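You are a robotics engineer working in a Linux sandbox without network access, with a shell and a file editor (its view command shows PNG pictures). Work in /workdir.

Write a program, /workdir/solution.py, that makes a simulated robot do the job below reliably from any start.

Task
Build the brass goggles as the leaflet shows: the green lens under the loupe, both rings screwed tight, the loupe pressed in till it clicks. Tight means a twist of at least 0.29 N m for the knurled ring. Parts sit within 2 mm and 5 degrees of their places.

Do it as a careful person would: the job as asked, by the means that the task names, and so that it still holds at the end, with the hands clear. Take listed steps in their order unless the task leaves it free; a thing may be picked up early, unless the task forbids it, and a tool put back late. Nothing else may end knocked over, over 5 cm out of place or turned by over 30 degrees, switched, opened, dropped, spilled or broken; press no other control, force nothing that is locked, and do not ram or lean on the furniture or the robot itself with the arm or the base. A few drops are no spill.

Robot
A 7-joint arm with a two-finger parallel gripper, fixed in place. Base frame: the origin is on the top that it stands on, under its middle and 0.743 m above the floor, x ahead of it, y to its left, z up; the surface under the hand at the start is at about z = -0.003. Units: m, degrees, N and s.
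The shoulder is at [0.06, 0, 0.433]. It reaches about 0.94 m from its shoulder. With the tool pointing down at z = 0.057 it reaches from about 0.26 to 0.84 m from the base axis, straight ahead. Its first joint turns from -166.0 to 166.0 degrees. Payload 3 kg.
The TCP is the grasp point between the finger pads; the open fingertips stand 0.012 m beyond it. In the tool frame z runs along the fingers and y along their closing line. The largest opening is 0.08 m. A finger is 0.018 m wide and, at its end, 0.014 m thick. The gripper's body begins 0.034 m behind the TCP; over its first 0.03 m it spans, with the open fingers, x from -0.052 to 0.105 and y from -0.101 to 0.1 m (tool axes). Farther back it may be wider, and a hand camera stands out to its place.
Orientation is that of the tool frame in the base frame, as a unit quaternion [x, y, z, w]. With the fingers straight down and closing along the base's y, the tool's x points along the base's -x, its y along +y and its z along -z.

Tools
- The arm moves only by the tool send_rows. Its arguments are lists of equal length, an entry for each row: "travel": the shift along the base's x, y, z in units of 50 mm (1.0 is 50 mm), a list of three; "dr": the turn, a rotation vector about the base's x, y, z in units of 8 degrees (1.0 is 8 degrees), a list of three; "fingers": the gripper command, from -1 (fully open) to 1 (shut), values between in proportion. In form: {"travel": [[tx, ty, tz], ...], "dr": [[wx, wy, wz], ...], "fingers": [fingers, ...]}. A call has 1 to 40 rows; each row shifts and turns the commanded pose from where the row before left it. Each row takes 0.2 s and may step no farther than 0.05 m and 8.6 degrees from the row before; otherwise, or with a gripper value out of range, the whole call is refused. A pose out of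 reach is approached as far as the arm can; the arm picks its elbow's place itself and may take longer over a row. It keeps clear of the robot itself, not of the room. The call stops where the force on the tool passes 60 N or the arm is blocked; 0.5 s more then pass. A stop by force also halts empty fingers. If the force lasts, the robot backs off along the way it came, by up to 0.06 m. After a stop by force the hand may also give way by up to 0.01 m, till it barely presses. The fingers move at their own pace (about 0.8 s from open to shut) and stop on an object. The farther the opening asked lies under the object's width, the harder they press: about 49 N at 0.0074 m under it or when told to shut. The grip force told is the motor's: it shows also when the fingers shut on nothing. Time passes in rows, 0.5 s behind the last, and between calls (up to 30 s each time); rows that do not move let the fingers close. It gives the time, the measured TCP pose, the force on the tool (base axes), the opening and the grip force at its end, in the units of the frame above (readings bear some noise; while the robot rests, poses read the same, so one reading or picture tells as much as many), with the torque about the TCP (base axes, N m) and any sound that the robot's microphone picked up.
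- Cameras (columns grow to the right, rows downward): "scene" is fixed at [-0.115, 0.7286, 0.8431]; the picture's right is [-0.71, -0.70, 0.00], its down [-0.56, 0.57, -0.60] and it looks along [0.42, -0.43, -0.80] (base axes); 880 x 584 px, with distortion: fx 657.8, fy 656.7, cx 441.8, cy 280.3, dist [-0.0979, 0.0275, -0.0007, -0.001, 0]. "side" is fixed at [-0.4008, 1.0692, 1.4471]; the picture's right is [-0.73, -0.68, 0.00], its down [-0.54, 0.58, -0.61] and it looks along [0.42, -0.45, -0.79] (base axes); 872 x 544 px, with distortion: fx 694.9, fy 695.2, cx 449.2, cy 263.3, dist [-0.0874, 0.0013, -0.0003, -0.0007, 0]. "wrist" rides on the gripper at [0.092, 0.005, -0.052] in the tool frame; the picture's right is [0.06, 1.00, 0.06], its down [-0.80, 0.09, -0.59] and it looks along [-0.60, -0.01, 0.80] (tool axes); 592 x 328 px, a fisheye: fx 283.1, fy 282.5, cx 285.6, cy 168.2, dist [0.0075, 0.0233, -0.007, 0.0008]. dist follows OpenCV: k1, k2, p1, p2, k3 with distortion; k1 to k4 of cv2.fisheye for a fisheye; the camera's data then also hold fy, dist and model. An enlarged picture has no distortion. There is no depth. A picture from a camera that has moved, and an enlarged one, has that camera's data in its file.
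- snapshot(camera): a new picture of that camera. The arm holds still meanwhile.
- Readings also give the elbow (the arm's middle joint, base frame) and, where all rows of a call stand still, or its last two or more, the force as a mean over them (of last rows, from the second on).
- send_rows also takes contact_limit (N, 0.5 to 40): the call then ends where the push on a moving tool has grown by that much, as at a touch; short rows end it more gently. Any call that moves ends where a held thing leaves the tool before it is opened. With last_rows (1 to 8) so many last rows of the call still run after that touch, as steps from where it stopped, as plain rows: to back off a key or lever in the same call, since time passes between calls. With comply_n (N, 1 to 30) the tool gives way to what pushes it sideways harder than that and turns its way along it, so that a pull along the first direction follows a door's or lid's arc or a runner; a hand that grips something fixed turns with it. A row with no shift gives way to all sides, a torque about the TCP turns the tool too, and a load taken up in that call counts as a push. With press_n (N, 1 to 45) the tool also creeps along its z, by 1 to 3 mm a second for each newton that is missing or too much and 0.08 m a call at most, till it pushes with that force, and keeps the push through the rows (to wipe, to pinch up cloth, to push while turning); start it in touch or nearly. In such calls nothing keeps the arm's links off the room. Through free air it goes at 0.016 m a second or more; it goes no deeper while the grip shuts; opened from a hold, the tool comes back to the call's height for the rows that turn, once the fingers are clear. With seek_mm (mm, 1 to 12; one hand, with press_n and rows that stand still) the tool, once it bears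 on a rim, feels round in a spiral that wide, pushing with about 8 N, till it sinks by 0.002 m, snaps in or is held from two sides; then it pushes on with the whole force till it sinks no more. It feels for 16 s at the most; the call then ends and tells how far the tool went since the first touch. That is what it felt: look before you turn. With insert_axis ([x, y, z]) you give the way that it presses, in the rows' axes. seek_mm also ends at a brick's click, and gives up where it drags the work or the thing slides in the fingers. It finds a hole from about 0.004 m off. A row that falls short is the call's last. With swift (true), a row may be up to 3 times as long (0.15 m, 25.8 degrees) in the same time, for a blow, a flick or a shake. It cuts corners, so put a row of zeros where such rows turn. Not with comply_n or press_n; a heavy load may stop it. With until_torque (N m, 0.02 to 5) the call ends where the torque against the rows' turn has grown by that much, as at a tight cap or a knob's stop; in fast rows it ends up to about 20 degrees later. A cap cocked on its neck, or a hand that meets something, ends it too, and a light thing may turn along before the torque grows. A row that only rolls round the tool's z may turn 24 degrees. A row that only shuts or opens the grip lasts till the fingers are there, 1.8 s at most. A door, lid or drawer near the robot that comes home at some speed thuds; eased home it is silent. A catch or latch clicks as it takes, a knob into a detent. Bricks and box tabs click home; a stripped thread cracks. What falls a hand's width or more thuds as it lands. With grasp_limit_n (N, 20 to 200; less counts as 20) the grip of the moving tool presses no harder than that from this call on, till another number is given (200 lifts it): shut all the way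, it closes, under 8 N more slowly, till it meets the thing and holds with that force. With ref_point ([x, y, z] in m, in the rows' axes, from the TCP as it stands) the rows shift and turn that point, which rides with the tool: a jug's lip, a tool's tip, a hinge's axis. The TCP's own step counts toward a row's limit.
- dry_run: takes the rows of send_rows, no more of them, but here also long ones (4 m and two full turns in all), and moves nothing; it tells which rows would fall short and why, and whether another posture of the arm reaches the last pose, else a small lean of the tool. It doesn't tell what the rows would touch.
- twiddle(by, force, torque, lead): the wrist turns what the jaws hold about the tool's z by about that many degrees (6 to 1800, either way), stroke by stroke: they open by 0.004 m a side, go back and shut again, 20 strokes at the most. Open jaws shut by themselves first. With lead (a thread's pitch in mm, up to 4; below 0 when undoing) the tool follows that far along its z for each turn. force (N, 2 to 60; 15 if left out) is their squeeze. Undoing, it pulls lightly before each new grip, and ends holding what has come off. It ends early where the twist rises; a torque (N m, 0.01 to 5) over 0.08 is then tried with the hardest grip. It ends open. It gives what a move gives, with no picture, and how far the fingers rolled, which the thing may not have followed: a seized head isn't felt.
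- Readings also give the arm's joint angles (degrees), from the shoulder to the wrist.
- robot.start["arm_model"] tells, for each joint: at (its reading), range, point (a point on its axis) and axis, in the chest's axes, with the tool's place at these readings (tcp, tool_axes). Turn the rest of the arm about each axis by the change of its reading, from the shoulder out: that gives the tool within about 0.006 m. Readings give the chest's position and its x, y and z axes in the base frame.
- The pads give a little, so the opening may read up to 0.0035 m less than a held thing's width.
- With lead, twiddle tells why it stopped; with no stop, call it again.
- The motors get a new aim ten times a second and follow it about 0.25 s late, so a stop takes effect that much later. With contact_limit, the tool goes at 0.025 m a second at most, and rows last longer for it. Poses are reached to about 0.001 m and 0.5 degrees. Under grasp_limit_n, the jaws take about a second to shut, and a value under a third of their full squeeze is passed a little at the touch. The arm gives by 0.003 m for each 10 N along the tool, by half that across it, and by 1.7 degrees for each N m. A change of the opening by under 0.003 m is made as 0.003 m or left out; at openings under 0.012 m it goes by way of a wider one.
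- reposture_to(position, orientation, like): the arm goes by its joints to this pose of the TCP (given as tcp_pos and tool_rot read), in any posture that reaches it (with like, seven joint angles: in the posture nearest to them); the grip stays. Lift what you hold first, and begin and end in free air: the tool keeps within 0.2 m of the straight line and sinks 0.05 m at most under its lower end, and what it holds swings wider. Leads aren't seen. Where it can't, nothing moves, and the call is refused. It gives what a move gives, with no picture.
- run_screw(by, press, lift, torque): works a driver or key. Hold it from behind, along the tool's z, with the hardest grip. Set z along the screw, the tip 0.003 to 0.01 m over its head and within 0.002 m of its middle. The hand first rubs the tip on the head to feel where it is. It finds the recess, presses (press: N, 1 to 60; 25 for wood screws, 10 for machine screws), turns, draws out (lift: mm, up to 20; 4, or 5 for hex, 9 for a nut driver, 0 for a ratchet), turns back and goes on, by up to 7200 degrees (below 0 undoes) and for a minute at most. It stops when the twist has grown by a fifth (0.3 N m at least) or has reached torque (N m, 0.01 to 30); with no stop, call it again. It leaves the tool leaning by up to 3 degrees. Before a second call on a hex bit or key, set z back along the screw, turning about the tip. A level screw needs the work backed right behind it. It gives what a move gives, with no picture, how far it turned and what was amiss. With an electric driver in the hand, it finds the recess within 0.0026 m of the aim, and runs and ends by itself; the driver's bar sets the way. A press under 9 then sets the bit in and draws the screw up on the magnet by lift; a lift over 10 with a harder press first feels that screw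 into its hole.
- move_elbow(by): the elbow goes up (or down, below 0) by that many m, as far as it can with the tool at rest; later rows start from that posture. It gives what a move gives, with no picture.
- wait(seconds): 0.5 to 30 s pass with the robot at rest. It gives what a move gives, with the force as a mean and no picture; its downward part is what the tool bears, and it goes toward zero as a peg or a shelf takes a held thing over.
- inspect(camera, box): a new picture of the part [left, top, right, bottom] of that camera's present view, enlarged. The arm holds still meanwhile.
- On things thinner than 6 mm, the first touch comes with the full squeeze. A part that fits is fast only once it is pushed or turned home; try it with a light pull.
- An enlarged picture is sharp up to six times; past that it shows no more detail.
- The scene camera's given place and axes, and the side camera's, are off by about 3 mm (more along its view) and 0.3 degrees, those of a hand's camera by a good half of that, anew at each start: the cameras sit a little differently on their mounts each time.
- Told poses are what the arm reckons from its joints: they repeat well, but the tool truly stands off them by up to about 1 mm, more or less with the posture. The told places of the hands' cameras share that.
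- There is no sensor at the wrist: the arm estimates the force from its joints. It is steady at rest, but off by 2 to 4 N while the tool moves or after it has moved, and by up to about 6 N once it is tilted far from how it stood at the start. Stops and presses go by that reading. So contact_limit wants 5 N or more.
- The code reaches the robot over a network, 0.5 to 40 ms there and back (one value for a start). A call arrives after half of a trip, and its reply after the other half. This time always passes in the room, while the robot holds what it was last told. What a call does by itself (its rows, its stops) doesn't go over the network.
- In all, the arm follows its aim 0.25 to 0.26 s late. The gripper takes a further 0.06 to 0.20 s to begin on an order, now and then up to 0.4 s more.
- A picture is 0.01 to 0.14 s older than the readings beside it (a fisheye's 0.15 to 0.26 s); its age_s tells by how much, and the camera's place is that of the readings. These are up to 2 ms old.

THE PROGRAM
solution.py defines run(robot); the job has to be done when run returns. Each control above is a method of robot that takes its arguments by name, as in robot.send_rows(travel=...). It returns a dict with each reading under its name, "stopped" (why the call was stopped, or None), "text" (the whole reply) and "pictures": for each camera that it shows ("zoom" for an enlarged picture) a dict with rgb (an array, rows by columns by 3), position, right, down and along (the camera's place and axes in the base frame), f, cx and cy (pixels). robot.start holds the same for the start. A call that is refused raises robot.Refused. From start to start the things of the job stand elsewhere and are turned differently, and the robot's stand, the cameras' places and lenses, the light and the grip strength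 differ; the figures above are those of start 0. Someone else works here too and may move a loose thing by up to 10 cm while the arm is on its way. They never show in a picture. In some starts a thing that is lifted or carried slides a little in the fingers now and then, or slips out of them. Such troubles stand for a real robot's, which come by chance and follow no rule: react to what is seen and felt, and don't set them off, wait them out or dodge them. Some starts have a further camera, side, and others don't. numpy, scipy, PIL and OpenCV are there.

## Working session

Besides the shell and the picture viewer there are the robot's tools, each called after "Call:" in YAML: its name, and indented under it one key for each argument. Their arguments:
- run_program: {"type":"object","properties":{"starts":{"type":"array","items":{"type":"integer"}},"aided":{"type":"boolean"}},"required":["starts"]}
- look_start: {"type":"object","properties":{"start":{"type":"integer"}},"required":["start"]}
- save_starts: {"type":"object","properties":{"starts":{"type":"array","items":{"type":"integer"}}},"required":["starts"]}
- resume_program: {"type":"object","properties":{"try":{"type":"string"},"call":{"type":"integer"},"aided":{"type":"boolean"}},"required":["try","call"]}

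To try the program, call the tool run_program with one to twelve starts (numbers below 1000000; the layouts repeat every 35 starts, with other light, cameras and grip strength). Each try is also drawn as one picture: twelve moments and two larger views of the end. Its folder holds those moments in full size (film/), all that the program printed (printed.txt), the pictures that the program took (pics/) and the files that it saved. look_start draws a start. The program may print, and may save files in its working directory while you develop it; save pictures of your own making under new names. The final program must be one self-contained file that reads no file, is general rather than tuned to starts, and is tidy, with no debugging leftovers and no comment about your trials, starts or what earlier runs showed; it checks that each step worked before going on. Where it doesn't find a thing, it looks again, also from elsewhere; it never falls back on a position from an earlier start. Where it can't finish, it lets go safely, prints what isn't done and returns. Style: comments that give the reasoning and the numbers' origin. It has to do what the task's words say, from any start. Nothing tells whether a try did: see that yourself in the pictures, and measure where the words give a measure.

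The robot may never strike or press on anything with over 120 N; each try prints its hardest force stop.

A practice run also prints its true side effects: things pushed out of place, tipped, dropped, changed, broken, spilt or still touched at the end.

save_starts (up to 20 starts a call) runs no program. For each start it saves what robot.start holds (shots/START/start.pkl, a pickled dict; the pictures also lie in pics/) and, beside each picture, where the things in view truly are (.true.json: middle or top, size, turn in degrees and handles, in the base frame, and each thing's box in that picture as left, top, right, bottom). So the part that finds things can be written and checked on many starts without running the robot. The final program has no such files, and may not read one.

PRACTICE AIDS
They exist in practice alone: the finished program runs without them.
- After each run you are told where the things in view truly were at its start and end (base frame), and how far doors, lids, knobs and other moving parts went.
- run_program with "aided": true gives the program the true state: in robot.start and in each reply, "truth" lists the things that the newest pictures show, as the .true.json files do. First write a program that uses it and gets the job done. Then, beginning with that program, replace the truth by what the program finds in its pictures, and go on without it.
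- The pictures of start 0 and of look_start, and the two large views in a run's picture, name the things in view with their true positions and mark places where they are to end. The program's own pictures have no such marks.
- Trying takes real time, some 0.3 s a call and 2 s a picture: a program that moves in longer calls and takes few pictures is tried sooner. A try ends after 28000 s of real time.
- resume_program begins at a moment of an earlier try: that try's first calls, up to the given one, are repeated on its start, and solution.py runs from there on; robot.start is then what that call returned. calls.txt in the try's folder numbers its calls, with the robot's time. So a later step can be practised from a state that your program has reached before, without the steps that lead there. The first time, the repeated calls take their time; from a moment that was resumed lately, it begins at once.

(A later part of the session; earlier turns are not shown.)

View /workdir/my/o.png

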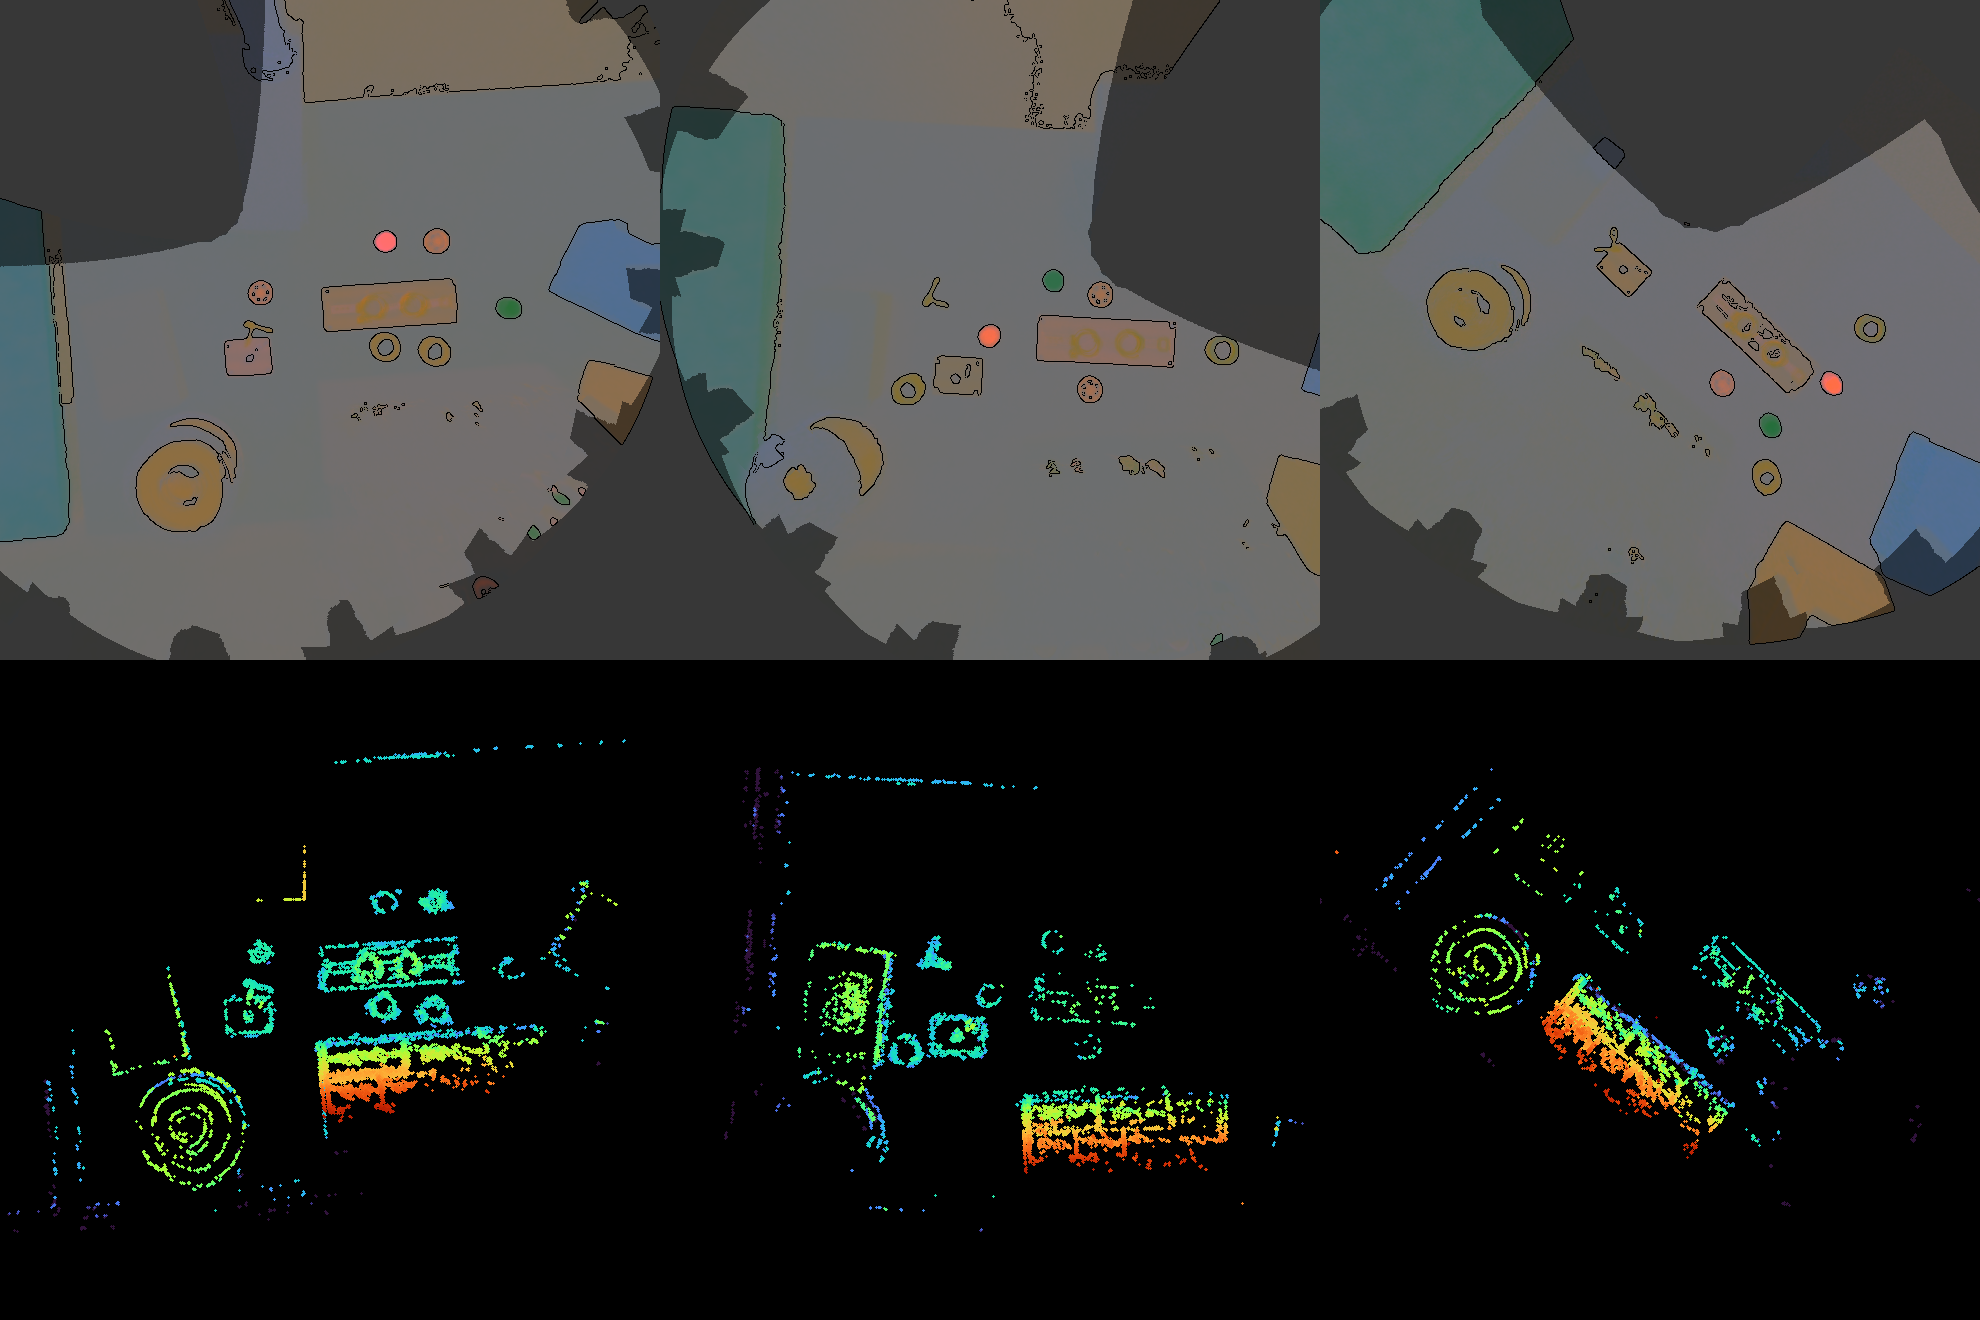

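```bash
cd /workdir && ls src dev runs | head -120 && wc -l src/*
```

```text
dev:
base.py
e1.py
e2.py
e3.py
e4.py
e5.py
g1.py
g2.py
g3.py
g4.py
geo.py
h1.py
k1.py
last.py
lib.py
mont.py
s1.py
top.py

runs:
003_start0
004_start0
005_start0
006_start0
007_start0
008_start0
008_start1
008_start12
008_start16
008_start18
008_start2
008_start25
008_start31
008_start33
008_start7

src:
p1_head.py
p2_shapes.py
p3_vision.py
p4_arm.py
   91 src/p1_head.py
  197 src/p2_shapes.py
  316 src/p3_vision.py
  125 src/p4_arm.py
  729 total
```

```bash
cd /workdir && cat src/p1_head.py src/p2_shapes.py
```

```text
"""Builds the brass goggles: lenses, guards, knurled rings, then the loupe.

The hand camera does the seeing. A sweep from above gives a map of what stands on the
bench and a rough place for each part; enlarged close views, to which a model's edges are
fitted, give places to a few tenths of a millimetre. Every part is looked at just before
it is gripped, again in the fingers over its seat, and once more when it has been let go.

Lengths are in metres and angles in degrees; a pose is a 4 x 4 matrix in the base frame.
"""
import itertools

import cv2
import numpy as np
from scipy import ndimage
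from scipy.spatial import cKDTree
from scipy.spatial.transform import Rotation

MM = 0.001
X, Y, Z = np.eye(3)


class Setback(Exception):
    """A step did not work out; it may be begun afresh."""


# ---------------------------------------------------------------------------------------
# Poses
# ---------------------------------------------------------------------------------------

def pose(position=(0, 0, 0), rotation=np.eye(3)):
    """The pose, or the stack of poses, with these positions and rotation matrices."""
    position, rotation = np.asarray(position, float), np.asarray(rotation, float)
    result = np.zeros(np.broadcast_shapes(position.shape[:-1], rotation.shape[:-2]) + (4, 4))
    result[..., :3, :3], result[..., :3, 3], result[..., 3, 3] = rotation, position, 1
    return result


def turn(vector):
    """The pose that only turns, by a rotation vector (or by each of a list of them)."""
    return pose(rotation=Rotation.from_rotvec(vector, degrees=True).as_matrix())


def turn_between(first, second):
    """The rotation vector, in base axes, that turns the first pose like the second."""
    change = second[..., :3, :3] @ np.swapaxes(first[..., :3, :3], -1, -2)
    return Rotation.from_matrix(change).as_rotvec(degrees=True)


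def inverse(place):
    return np.linalg.inv(place)


def carried(place, points):
    """Points given in a pose's own frame, in the outer frame."""
    points = np.asarray(points)
    if place.ndim == 2:
        return points @ place[:3, :3].T + place[:3, 3]
    return points @ np.swapaxes(place[:, :3, :3], 1, 2) + place[:, None, :3, 3]


def length(vectors):
    return np.linalg.norm(vectors, axis=-1)


def unit(vectors):
    return vectors / np.maximum(length(vectors), 1e-12)[..., None]


def bearing(vector):
    return np.degrees(np.arctan2(vector[..., 1], vector[..., 0]))


def angle_between(first, second):
    return np.degrees(np.arccos(np.clip((unit(first) * unit(second)).sum(-1), -1, 1)))


def wrapped(angle, period=360):
    return (angle + period / 2) % period - period / 2


def grid(*ranges):
    """Every combination of the given values, as one flat array for each range."""
    return [values.ravel() for values in np.meshgrid(*ranges, indexing="ij")]


def pointing_down(heading, lean):
    """Tool orientations: fingers down, the camera's side toward `heading`, then leant about
    the closing line. A lean above 0 lifts the camera and lowers the back of the hand."""
    return (turn(np.multiply.outer(heading, Z)) @ turn(180 * X)
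            @ turn(np.multiply.outer(lean, Y)))


# ---------------------------------------------------------------------------------------
# Shapes. Their figures are in mm, measured in enlarged pictures, for a kit of size 1; all
# the pieces of one kit share a size, which is read off the goggle frame.
# ---------------------------------------------------------------------------------------

# An edge is a list of samples (point, direction, radius). A radius other than 0 marks the
# flank of a rod, which shows that far to one side of its axis from wherever it is seen.

def circle(radius, z, count, at=(0, 0)):
    angles = np.linspace(0, 2 * np.pi, count, endpoint=False)
    cos, sin, nil = np.cos(angles), np.sin(angles), np.zeros(count)
    return np.c_[at[0] + radius * cos, at[1] + radius * sin, nil + z, -sin, cos, nil, nil]


def segment(start, end, count, radius=0):
    run = np.subtract(end, start)
    points = start + np.outer((np.arange(count) + 0.5) / count, run)
    return np.c_[points, np.tile(np.r_[unit(run), radius], (count, 1))]


def flanks(radius, low, high, count, at=(0, 0)):
    return np.vstack([segment((*at, low), (*at, high), count, side * radius) for side in (-1, 1)])


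def corners(half, z, at=(0, 0), angle=0):
    signs = np.array([(1, 1), (-1, 1), (-1, -1), (1, -1)])
    return carried(pose((*at, z)) @ turn(angle * Z), np.c_[signs * half, np.zeros(4)])


def rectangle(half, z, count, at=(0, 0), angle=0):
    ends = corners(half, z, at, angle)
    return np.vstack([segment(ends[k - 1], ends[k], count) for k in range(4)])


class Tube:
    """An upright cylinder, hollow if it has a bore; `bevel` and `mouth` chamfer its top."""

    def __init__(self, low, high, radius, bore=0, at=(0, 0), bevel=0, mouth=0):
        self.figures = low, high, radius, bore, at, bevel, mouth
        rims = {(radius, low), (radius, high - bevel), (radius - bevel, high)}
        if bore:
            rims |= {(bore, low), (bore, high - mouth), (bore + mouth, high)}
        self.edges = np.vstack([circle(r, z, int(8 + 2.5 * r), at) for r, z in sorted(rims)]
                               + [flanks(radius, low, high - bevel, int(high - low) + 1, at)])

    def distance(self, points):
        low, high, radius, bore, at, bevel, mouth = self.figures
        r, z = length(points[..., :2] - at), points[..., 2]
        across = np.maximum(r - radius, bore - r) if bore else r - radius
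        chamfer = np.maximum(r - radius + bevel, bore - r + mouth if bore else -np.inf) + z - high
        return np.maximum(prism_distance(across, z, low, high), chamfer / np.sqrt(2))


class Block:
    """An upright box, turned by `angle`; with a hole it is a square socket."""

    def __init__(self, low, high, half, at=(0, 0), angle=0, hole=0):
        self.figures = low, high, np.array(half), at, turn(angle * Z)[:2, :2], hole
        uprights = zip(corners(half, low, at, angle), corners(half, high, at, angle))
        count = int(min(6 + max(half), 30))
        edges = [rectangle(half, z, count, at, angle) for z in (low, high)]
        edges += [segment(*ends, int(min(high - low, 8)) + 1) for ends in uprights]
        self.edges = np.vstack(edges + [rectangle(hole, high, count, at, angle)] * bool(hole))

    def distance(self, points):
        low, high, half, at, axes, hole = self.figures
        local = np.abs((points[..., :2] - at) @ axes)
        across = prism_distance(local[..., 0] - half[0], local[..., 1], -half[1], half[1])
        if hole:
            across = np.maximum(across, hole - local.max(-1))
        return prism_distance(across, points[..., 2], low, high)


def prism_distance(across, z, low, high):
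    """Signed distance from a prism, given the signed distance from its footprint."""
    along = np.maximum(low - z, z - high)
    outside = np.hypot(np.maximum(across, 0), np.maximum(along, 0))
    return outside + np.minimum(np.maximum(across, along), 0)


class Shape:
    """Solids, a few bold edges by which to search for them, and the height of their middle."""

    def __init__(self, name, middle, solids, outline):
        self.name, self.middle, self.solids = name, middle, solids
        self.outline = np.vstack(outline)
        self.edges = np.vstack([solid.edges for solid in solids])
        self.reach = length(self.edges[:, :3]).max()


class Thing:
    """A shape of some size at some pose."""

    def __init__(self, shape, place, size):
        self.shape, self.pose, self.size = shape, place, size
        self.scale = size * MM
        self.middle = self.point(0, 0, shape.middle)

    def at(self, place):
        return Thing(self.shape, place, self.size)

    def point(self, *local):
        return carried(self.pose, np.multiply(local, self.scale))

    def local(self, points):
        return carried(inverse(self.pose), points) / self.scale

    def distance(self, points):
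        local = self.local(points)
        return self.scale * np.min([solid.distance(local) for solid in self.shape.solids], 0)


def lens_shape(name):
    solids = [Tube(1, 16, 19, bore=16.4, bevel=1), Tube(0, 15.2, 16.4)]
    return Shape(name, 8, solids, [circle(18.7, 15.3, 24), flanks(19, 2, 14, 3)])


# The round parts stand on z = 0.
RED_LENS, GREEN_LENS = lens_shape("red lens"), lens_shape("green lens")
GUARD = Shape("lens guard", 5.5,
              [Tube(0, 11, 22.45, bore=19.45, bevel=0.6), Tube(8.5, 11, 9, bore=6.9)],
              [circle(22.3, 10.6, 20), circle(19.45, 11, 20), flanks(22.45, 1, 10, 2)])
RING = Shape("knurled ring", 9.5,
             [Tube(0, 17.5, 26, bore=23.6), Tube(16.5, 19, 25.25, bore=19.75)],
             [circle(25.6, 18.5, 20), circle(19.75, 19, 20), flanks(26, 2, 16, 3)])
RADIUS = {RED_LENS: 19, GREEN_LENS: 19, GUARD: 22.45, RING: 26}

# The loupe stands on the tip of its square peg and holds its lens out along x.
LOUPE_LENGTH, KNOB_RADIUS, PEG_LENGTH = 57.5, 6.25, 10.5
LOUPE = Shape("loupe", 36,
              [Tube(39.2, LOUPE_LENGTH, KNOB_RADIUS, bevel=0.8),           # knob
               Tube(12, 39.2, 2.5),                                        # stem
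               Block(PEG_LENGTH, 12, (4.3, 4.3), angle=45),                # collar
               Block(0.7, PEG_LENGTH, (2.95, 2.95), angle=45),             # peg
               Block(41, 43.5, (6.5, 1.9), at=(12.3, 0)),                  # arm
               Tube(39.6, 44.6, 12.9, bore=10.9, at=(31.1, 0))],           # rim of the lens
              [flanks(KNOB_RADIUS, 40, 57, 4), flanks(2.5, 13, 39, 6), flanks(3.4, 1, 10, 2),
               circle(12.9, 39.6, 12, at=(31.1, 0)), circle(12.9, 44.6, 12, at=(31.1, 0))])

# The frame lies in its jig, whose board is 12 thick; z = 0 is the bench, x runs along the strap.
CUP_SPACING, CUP_TOP, SOCKET_AT, SOCKET_TOP = 38, 38, (61.45, 23.45), 27.8
CUPS = [(CUP_SPACING, 0), (-CUP_SPACING, 0)]       # the first is the one beside the socket
BOARD_HALF = (128, 41)
FRAME = Shape("goggle frame", 28,
              [Tube(30, CUP_TOP, 22.5, bore=19.3, at=cup, mouth=0.85) for cup in CUPS]
              + [Tube(13, 30, 22.5, bore=16.8, at=cup) for cup in CUPS]
              + [Block(12.6, SOCKET_TOP, (6.1, 6.1), at=SOCKET_AT, hole=3.6)],
              [circle(radius, CUP_TOP, 16, cup) for cup in CUPS for radius in (19.8, 22.5)]
              + [rectangle(BOARD_HALF, 12, 5)]
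              + [rectangle(half, SOCKET_TOP, 2, SOCKET_AT) for half in (3.4, 6.1)])
JIG = Shape("jig", 10, [Block(0, 12, BOARD_HALF), Block(12, 20, (48, 31)),      # board, rails,
                        Block(12, 20, (124, 15)), Block(12, 25, (68, 10))],     # strap, lugs
            [rectangle(BOARD_HALF, 12, 5)])

# The loupe's stand: a plate with a square socket in its middle and a post under the lens.
STAND_HALF, STAND_SOCKET_TOP, POST_AT = (43.6, 33.7), 23.8, (-22, -22)
STAND = Shape("loupe stand", 20,
              [Block(0, 12.2, STAND_HALF), Block(12.2, STAND_SOCKET_TOP, (7.3, 7.3), hole=4.3),
               Tube(12.2, 52.1, 6, at=POST_AT)],
              [rectangle(STAND_HALF, 12.2, 5), rectangle(7.3, STAND_SOCKET_TOP, 3),
               circle(6, 52.1, 8, POST_AT), flanks(6, 14, 50, 4, POST_AT)])

# A finger's black pad about its own middle, which lies PAD_HALF beyond half the opening.
FULL_OPENING, TIP, PAD_HALF = 0.08, 12 * MM, 4.72
PAD = Shape("pad", 0, [Block(-5.6, 9.6, (8.85, PAD_HALF))], [rectangle((8.85, PAD_HALF), -5.6, 4)])


def balls(radius, xs, ys, zs):
    """Rows of (x, y, z, radius) on a lattice."""
    return np.column_stack(grid(xs, ys, zs, [radius])) * MM


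def finger_balls(opening):
    """Balls that fill both fingers, in the tool frame: 18 wide and 14 thick along the pad,
    flaring to 21 by 27 at the root."""
    layers = []
    for z in np.linspace(9, -34, 10):
        flare = np.clip((-5 - z) / 25, 0, 1)
        ys = opening / 2 / MM + np.linspace(3, 11 + 13 * flare, 3)
        layers.append(balls(3, np.linspace(-1, 1, 3) * (6 + 1.5 * flare), np.r_[ys, -ys], [z]))
    return np.vstack(layers)


def hand_balls(camera):
    """Balls that fill the rest of the hand, given the camera's place in the tool frame."""
    x, y, z = camera / MM
    return np.vstack(
        [balls(8, [-11, 0, 11], np.linspace(-94, 94, 21), [-42]),       # body
         balls(23, [0], np.linspace(-80, 80, 11), [-64]),
         balls(30, [0], np.linspace(-75, 75, 9), [-92]),
         balls(8, [-45, -34], [-9, 9], [-56, -68, -80]),                # box on its back
         balls(19, [x - 1], [y - 7, y + 7], [z - 11]),                  # camera
         balls(27, [0], [-62, 62], [-130]),                             # handle and cable
         balls(50, [0], [0], np.linspace(-130, -280, 7))]               # wrist
        + [balls(9, [x - back], [y], [z - 12 - 0.45 * back]) for back in (24, 36, 48)])  # stalk
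```

```bash
cd /workdir && cat src/p3_vision.py
```

```text
# ---------------------------------------------------------------------------------------
# Seeing
# ---------------------------------------------------------------------------------------

def camera_pose(picture):
    axes = np.transpose([picture["right"], picture["down"], picture["along"]])
    return pose(picture["position"], Rotation.from_matrix(axes).as_matrix())


def sample(image, pixels):
    """The image's values at (column, row) positions; 0 outside it."""
    flat = np.nan_to_num(pixels).clip(-9, 9999).reshape(-1, 2).astype(np.float32)
    table = np.pad(flat, ((0, 1024 - len(flat) % 1024), (0, 0))).reshape(-1, 1024, 2)
    values = cv2.remap(image, table, None, cv2.INTER_LINEAR)     # remap wants a 2-D table
    values = values.reshape((-1,) + image.shape[2:])[:len(flat)]
    return values.reshape(pixels.shape[:-1] + image.shape[2:])


class Camera:
    """The hand camera: its fisheye lens, its told place on the tool, and that place's error."""

    def __init__(self, picture, tool):
        self.lens = picture
        self.size = np.array(picture["rgb"].shape[1::-1])
        self.mount = inverse(tool) @ camera_pose(picture)
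        self.error = pose()
        self.hand = hand_balls(self.mount[:3, 3])

    def pixels(self, rays):
        """Where rays, given in the camera's frame, show in a plain picture."""
        lens = self.lens
        angle = np.arctan2(length(rays[..., :2]), rays[..., 2])
        angle = angle * np.polyval(np.r_[lens["dist"][::-1], 1], angle ** 2)
        return (unit(rays[..., :2]) * angle[..., None] * (lens["f"], lens["fy"])
                + (lens["cx"], lens["cy"]))

    def straightened(self, picture):
        """A plain picture as a pinhole camera would have taken it."""
        half = (self.size * (0.75, 0.8)).astype(int)
        columns, rows = np.meshgrid(np.arange(-half[0], half[0]), np.arange(-half[1], half[1]))
        source = self.pixels(np.dstack([columns, rows, np.full(rows.shape, picture["f"])]))
        rgb = cv2.remap(picture["rgb"], source.astype(np.float32), None, cv2.INTER_CUBIC,
                        borderMode=cv2.BORDER_REPLICATE)
        covered = ((source > 1) & (source < self.size - 2)).all(-1)
        return dict(picture, rgb=rgb, cx=half[0], cy=half[1], covered=covered)

    def box(self, tool, point, radius):
        """The part of the plain picture that shows a ball."""
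        centre = carried(inverse(tool @ self.mount), point)
        around = unit(np.column_stack(grid(*[(-1, 0, 1)] * 3)).astype(float))
        pixels = self.pixels(centre + radius * around)
        low = np.clip(pixels.min(0), 0, self.size - 40)
        return np.r_[low, np.clip(pixels.max(0), low + 40, self.size)].astype(int).tolist()


class View:
    """A pinhole picture of the hand camera, with the hand itself masked out."""

    def __init__(self, camera, picture, opening):
        self.camera, self.told, self.opening = camera, camera_pose(picture), opening
        self.tool = self.told @ inverse(camera.mount)
        self.focal, self.centre = picture["f"], np.array([picture["cx"], picture["cy"]])
        self.rgb = picture["rgb"].astype(np.float32)
        self.smooth = cv2.GaussianBlur(self.rgb, (0, 0), 0.8)
        self.valid = picture.get("covered", np.ones(self.rgb.shape[:2])).astype(np.float32)
        hand = np.vstack([finger_balls(opening), camera.hand[camera.hand[:, 2] > -45 * MM]])
        centres = carried(self.tool, hand[:, :3])
        depths = carried(inverse(self.pose), centres)[:, 2]
        for pixel, radius in zip(self.project(centres), (hand[:, 3] + MM) * self.focal / depths):
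            cv2.circle(self.valid, tuple(int(value) for value in pixel), int(radius) + 1, 0, -1)
        self.fields = {}

    @property
    def pose(self):
        return self.told @ self.camera.error

    def project(self, points):
        local = carried(inverse(self.pose), points)
        return self.focal * local[..., :2] / np.maximum(local[..., 2:], MM) + self.centre

    def rays(self, pixels):
        flat = (pixels - self.centre) / self.focal
        return unit(np.c_[flat, np.ones(len(flat))]) @ self.pose[:3, :3].T

    def pixels_per_metre(self, point):
        return self.focal / max(carried(inverse(self.pose), point)[2], 0.03)

    def sees(self, points):
        return sample(self.valid, self.project(points)) > 0.99

    def on_surface(self, points, directions, radii):
        """Edge samples with the rods' flanks moved to where this view has them."""
        sideways = unit(np.cross(directions, points - self.pose[:3, 3]))
        return points + radii[..., None] * sideways

    def edge_field(self, blur):
        """Each pixel's edge as a vector at twice the edge's angle, so that light-to-dark and
        dark-to-light agree. Its length nears 1 for any clear edge, however strong."""
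        blur = max(round(blur), 0.7)
        if blur not in self.fields:
            image = cv2.GaussianBlur(np.sqrt(self.rgb), (0, 0), blur)
            down, right = np.gradient(image, axis=(0, 1))
            field = np.dstack([(down ** 2 - right ** 2).sum(-1), -2 * (down * right).sum(-1)])
            faint = (0.35 / (blur + 0.7)) ** 2           # a step of about 10 grey levels
            self.fields[blur] = field * (self.valid / (length(field) + faint))[..., None]
        return self.fields[blur]


def outline_scores(views, outline, places, size, slack):
    """How well an outline lies on edges of the views at each pose: 1 at best, about 0 by
    chance. An edge within `slack` of the outline still counts."""
    scores = []
    for batch in np.array_split(places, len(places) * len(outline) // 200000 + 1):
        scale = np.broadcast_to(size * MM, len(batch))[:, None]
        points = carried(batch, outline[:, :3] * scale[..., None])
        directions = outline[:, 3:6] @ np.swapaxes(batch[:, :3, :3], 1, 2)
        total, seen = np.zeros((2, len(batch)))
        for view in views:
            shown = view.sees(points.mean(1))
            if not shown.any():
                continue
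            along = directions[shown]
            surface = view.on_surface(points[shown], along, outline[:, 6] * scale[shown])
            pixels = view.project(surface)
            x, y = np.moveaxis(unit(view.project(surface + MM * along) - pixels), -1, 0)
            blur = 0.6 * slack * view.pixels_per_metre(surface.mean((0, 1)))
            field = sample(view.edge_field(blur), pixels)
            total[shown] += (field[..., 0] * (x * x - y * y) + field[..., 1] * 2 * x * y).mean(1)
            seen[shown] += sample(view.valid, pixels).mean(1)
        scores.append(total / np.maximum(seen, min(len(views), 3) * 0.8))
    return np.concatenate(scores)


def nudged(thing, changes):
    """The thing's pose shifted along, and turned about, base axes through its middle."""
    middle = thing.middle
    return pose(middle + changes[..., :3]) @ turn(changes[..., 3:6]) @ pose(-middle) @ thing.pose


def freedom(across=0.0, up=0.0, tilt=0.0, spin=0.0, size=0.0):
    """How far a guess may be off: mm across and up, degrees of tilt and spin, share of size."""
    return np.array([across * MM, across * MM, up * MM, tilt, tilt, spin, size])


def polish(views, thing, spread, slack, rounds=6, tries=300):
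    """Improves a rough guess by random trials that narrow down; gives (score, thing)."""
    random = np.random.default_rng(0)
    for narrowing in 0.65 ** np.arange(rounds):
        changes = random.normal(size=(tries, 7)) * spread * narrowing
        changes[0] = 0
        places, sizes = nudged(thing, changes), thing.size * (1 + changes[:, 6])
        scores = outline_scores(views, thing.shape.outline, places, sizes,
                                slack * max(narrowing, 0.4))
        thing = Thing(thing.shape, places[scores.argmax()], sizes[scores.argmax()])
    return scores.max(), thing


def visible_edges(view, thing, others):
    """The thing's edge points that this view shows, their pixels and the normals there."""
    edges = thing.shape.edges
    directions = edges[:, 3:6] @ thing.pose[:3, :3].T
    points = view.on_surface(carried(thing.pose, edges[:, :3] * thing.scale), directions,
                             edges[:, 6] * thing.scale)
    steps = np.r_[0, 0.3, 0.6, 1:12, 12:70:2] * MM
    paths = points[:, None] + steps[:, None] * unit(view.pose[:3, 3] - points)[:, None]
    shown = np.ones(len(points), bool) if thing.shape is PAD else view.sees(points)
    for blocker in (thing, *others):
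        shown[shown] = blocker.distance(paths[shown]).min(1) > -0.08 * MM
    points, pixels = points[shown], view.project(points[shown])
    along = unit(view.project(points + MM * directions[shown]) - pixels)
    return points, pixels, along[:, ::-1] * (1, -1)


class Match:
    """For each visible edge point of a thing, the nearest clear edge in a view."""

    def __init__(self, view, thing, others, slack):
        points, pixels, self.normals = visible_edges(view, thing, others)
        self.view, self.local = view, thing.local(points)
        self.zoom = view.pixels_per_metre(thing.middle)
        window = max(slack * self.zoom, 2.5)
        offsets = np.arange(-window - 1.5, window + 1.6, 0.5)
        across = pixels[:, None] + offsets[:, None] * self.normals[:, None]
        along = (self.normals[:, ::-1] * (1, -1))[:, None]
        profile = np.mean([sample(view.smooth, across + k * along) for k in (-1.5, 0, 1.5)], 0)
        step = length(profile[:, 4:] - profile[:, :-4])
        peak = (step[:, 1:-1] >= step[:, 2:]) & (step[:, 1:-1] >= step[:, :-2])
        contrast = step[:, 1:-1] / (profile[:, 3:-3].mean(-1) + 20)
        clear = peak * contrast ** 2 / (contrast ** 2 + 0.06 ** 2)
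        best = (clear * np.exp(-(offsets[3:-3] / window) ** 2)).argmax(1)
        self.targets = pixels + offsets[3:-3][best, None] * self.normals
        self.weights = clear[np.arange(len(best)), best]

    def misses(self, thing):
        """How far off its matched edge each point of the thing lies."""
        pixels = self.view.project(carried(thing.pose, self.local * thing.scale))
        return ((pixels - self.targets) * self.normals).sum(1) / self.zoom


def settle(pairs_for, spread, slack, others=()):
    """Finds the changes at which the (view, thing) pairs of pairs_for(changes) lie on their
    edges: robust least squares, in a window that narrows from `slack` to a third of a mm.
    Gives the changes and the share of edge points that found an edge."""
    free = np.diag(spread)[spread > 0]
    amounts = np.zeros(len(free))
    for window in np.r_[np.geomspace(slack, 0.35 * MM, 7), 0.35 * MM]:
        matches = [Match(view, thing, others, window) for view, thing in pairs_for(amounts @ free)]
        clear = np.concatenate([match.weights for match in matches])

        def misses(trial):
            pairs = zip(matches, pairs_for(trial @ free))
            return np.concatenate([match.misses(thing) for match, (_, thing) in pairs])

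        noise = max(window / 4, 0.1 * MM)
        now = misses(amounts)
        slopes = np.array([misses(amounts + step) - now for step in np.eye(len(free)) / 100]) * 100
        change = np.zeros(len(free))
        for _ in range(4):
            # Neighbouring points err alike, so that about ten of them count as one.
            weights = clear / (noise ** 2 + (now + change @ slopes) ** 2) / 10
            change = -np.linalg.solve(slopes * weights @ slopes.T + np.eye(len(free)),
                                      slopes * weights @ now + amounts)
        amounts = amounts + change
    found = (clear > 0.4) & (np.abs(misses(amounts)) < 0.25 * MM)
    return amounts @ free, found.sum() / max(len(found), 40)


def changed(thing, changes):
    return Thing(thing.shape, nudged(thing, changes), thing.size * (1 + changes[6]))


def fit(views, thing, spread, slack=1.5 * MM, others=()):
    """Lays a good guess exactly on its edges; gives (share of edges found, thing)."""
    changes, share = settle(lambda trial: [(view, changed(thing, trial)) for view in views],
                            spread, slack, others)
    return share, changed(thing, changes)


def calibrate(camera, pad_views, frame_views, frame):
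    """Finds the camera's error on its bracket together with the frame's pose and size. The
    pads, whose place on the tool is known, fix its shift; the frame's views fix its turn."""
    pads = [(view, Thing(PAD, view.tool @ pose(side * (view.opening / 2 + PAD_HALF * MM) * Y), 1))
            for view, side in zip(pad_views, (-1, 1))]
    before = camera.error

    def pairs_for(trial):
        camera.error = before @ pose(trial[7:10]) @ turn(trial[10:])
        return pads + [(view, changed(frame, trial)) for view in frame_views]

    # The stated error is a good half of 3 mm (more along the view) and of 0.3 degrees.
    spread = np.r_[freedom(2, 2, 0, 2, 0.03), 1.7 * MM, 1.7 * MM, 3 * MM, 0.2, 0.2, 0.2]
    changes, share = settle(pairs_for, spread, (1.5 if frame_views else 5) * MM)
    pairs_for(changes)
    return share, changed(frame, changes)


def edge_cloud(views):
    """Points in space on the edges of whatever stands on the bench. Each edge pixel is tried
    at every distance along its ray against the neighbouring views; a point is kept if two
    more views come to the same place by themselves."""
    images = [np.log(view.smooth + 20) for view in views]
    clouds = []
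    for view, image in zip(views, images):
        rows, columns = np.nonzero(cv2.Canny(view.smooth.astype(np.uint8), 25, 50)
                                   * cv2.erode(view.valid, np.ones((9, 9))))
        pixels = np.c_[columns, rows][::len(rows) // 3000 + 1].astype(float)
        pixels = pixels[view.rays(pixels)[:, 2] < -0.25]
        field = sample(view.edge_field(1), pixels)
        angle = np.arctan2(field[:, 1], field[:, 0]) / 2
        trio = [pixels + k * np.c_[-np.sin(angle), np.cos(angle)] for k in (-2, 0, 2)]
        rays = np.stack([view.rays(each) for each in trio], 1).astype(np.float32)
        own = np.stack([sample(image, each) for each in trio], 1)[:, None]
        own -= own.mean((2, 3), keepdims=True)
        eye = view.pose[:3, 3]
        farthest = np.minimum((eye[2] + 0.04) / -rays[:, 1, 2], 1.2)
        ranges = 1 / np.linspace(1 / 0.2, 1 / farthest, 150).T
        points = eye + ranges[..., None, None] * rays[:, None]
        tolerance = 0.5 * np.abs(own[:, :, 0] - own[:, :, 2]).mean(-1) * 0.6 + 0.01
        votes = np.zeros(ranges.shape)
        nearest = np.argsort([length(other.pose[:3, 3] - eye) for other in views])[1:6]
        for index in nearest:
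            there = views[index].project(points)
            seen = sample(images[index], there)
            unlike = np.abs(seen - seen.mean((2, 3), keepdims=True) - own).mean((2, 3))
            votes += (1 - unlike / tolerance).clip(0) * sample(views[index].valid, there[:, :, 1])
        clouds.append(points[np.arange(len(points)), votes.argmax(1), 1][votes.max(1) > 0.9])
    trees = [cKDTree(cloud) for cloud in clouds]
    points = np.vstack(clouds)
    return points[sum(tree.query(points)[0] < 5 * MM for tree in trees) >= 3]


class Plan:
    """The bench's colours seen from straight above, merged from several views."""
    CELL = 2 * MM

    def __init__(self, views, centre, radius):
        steps = np.arange(-radius, radius, self.CELL)
        self.points = centre + np.column_stack(grid(steps, steps, [0])).reshape(len(steps), -1, 3)
        layers = []
        for view in views:
            pixels = view.project(self.points)
            colour = np.log(sample(view.smooth, pixels) + 10)
            tint = np.dstack([colour[..., 0] - colour[..., 1], colour[..., 1] - colour[..., 2]])
            sight = unit(self.points - view.pose[:3, 3])
            shown = (sample(view.valid, pixels) > 0.99) & (sight[..., 2] < -0.55)
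            layers.append(np.where(shown[..., None], tint, np.inf))
        layers = np.sort(layers, 0)
        self.count = np.isfinite(layers[..., 0]).sum(0)
        middles = np.stack([(self.count - 1).clip(0) // 2, self.count // 2])[..., None]
        tint = np.take_along_axis(layers, middles, 0).mean(0)
        # Most of what shows is the grey bench, which gives the light's and the camera's cast.
        shown = self.count > 0
        self.tint = np.where(shown[..., None], tint - np.median(tint[shown], 0), 0)
        self.coloured = length(self.tint) > 0.15
```

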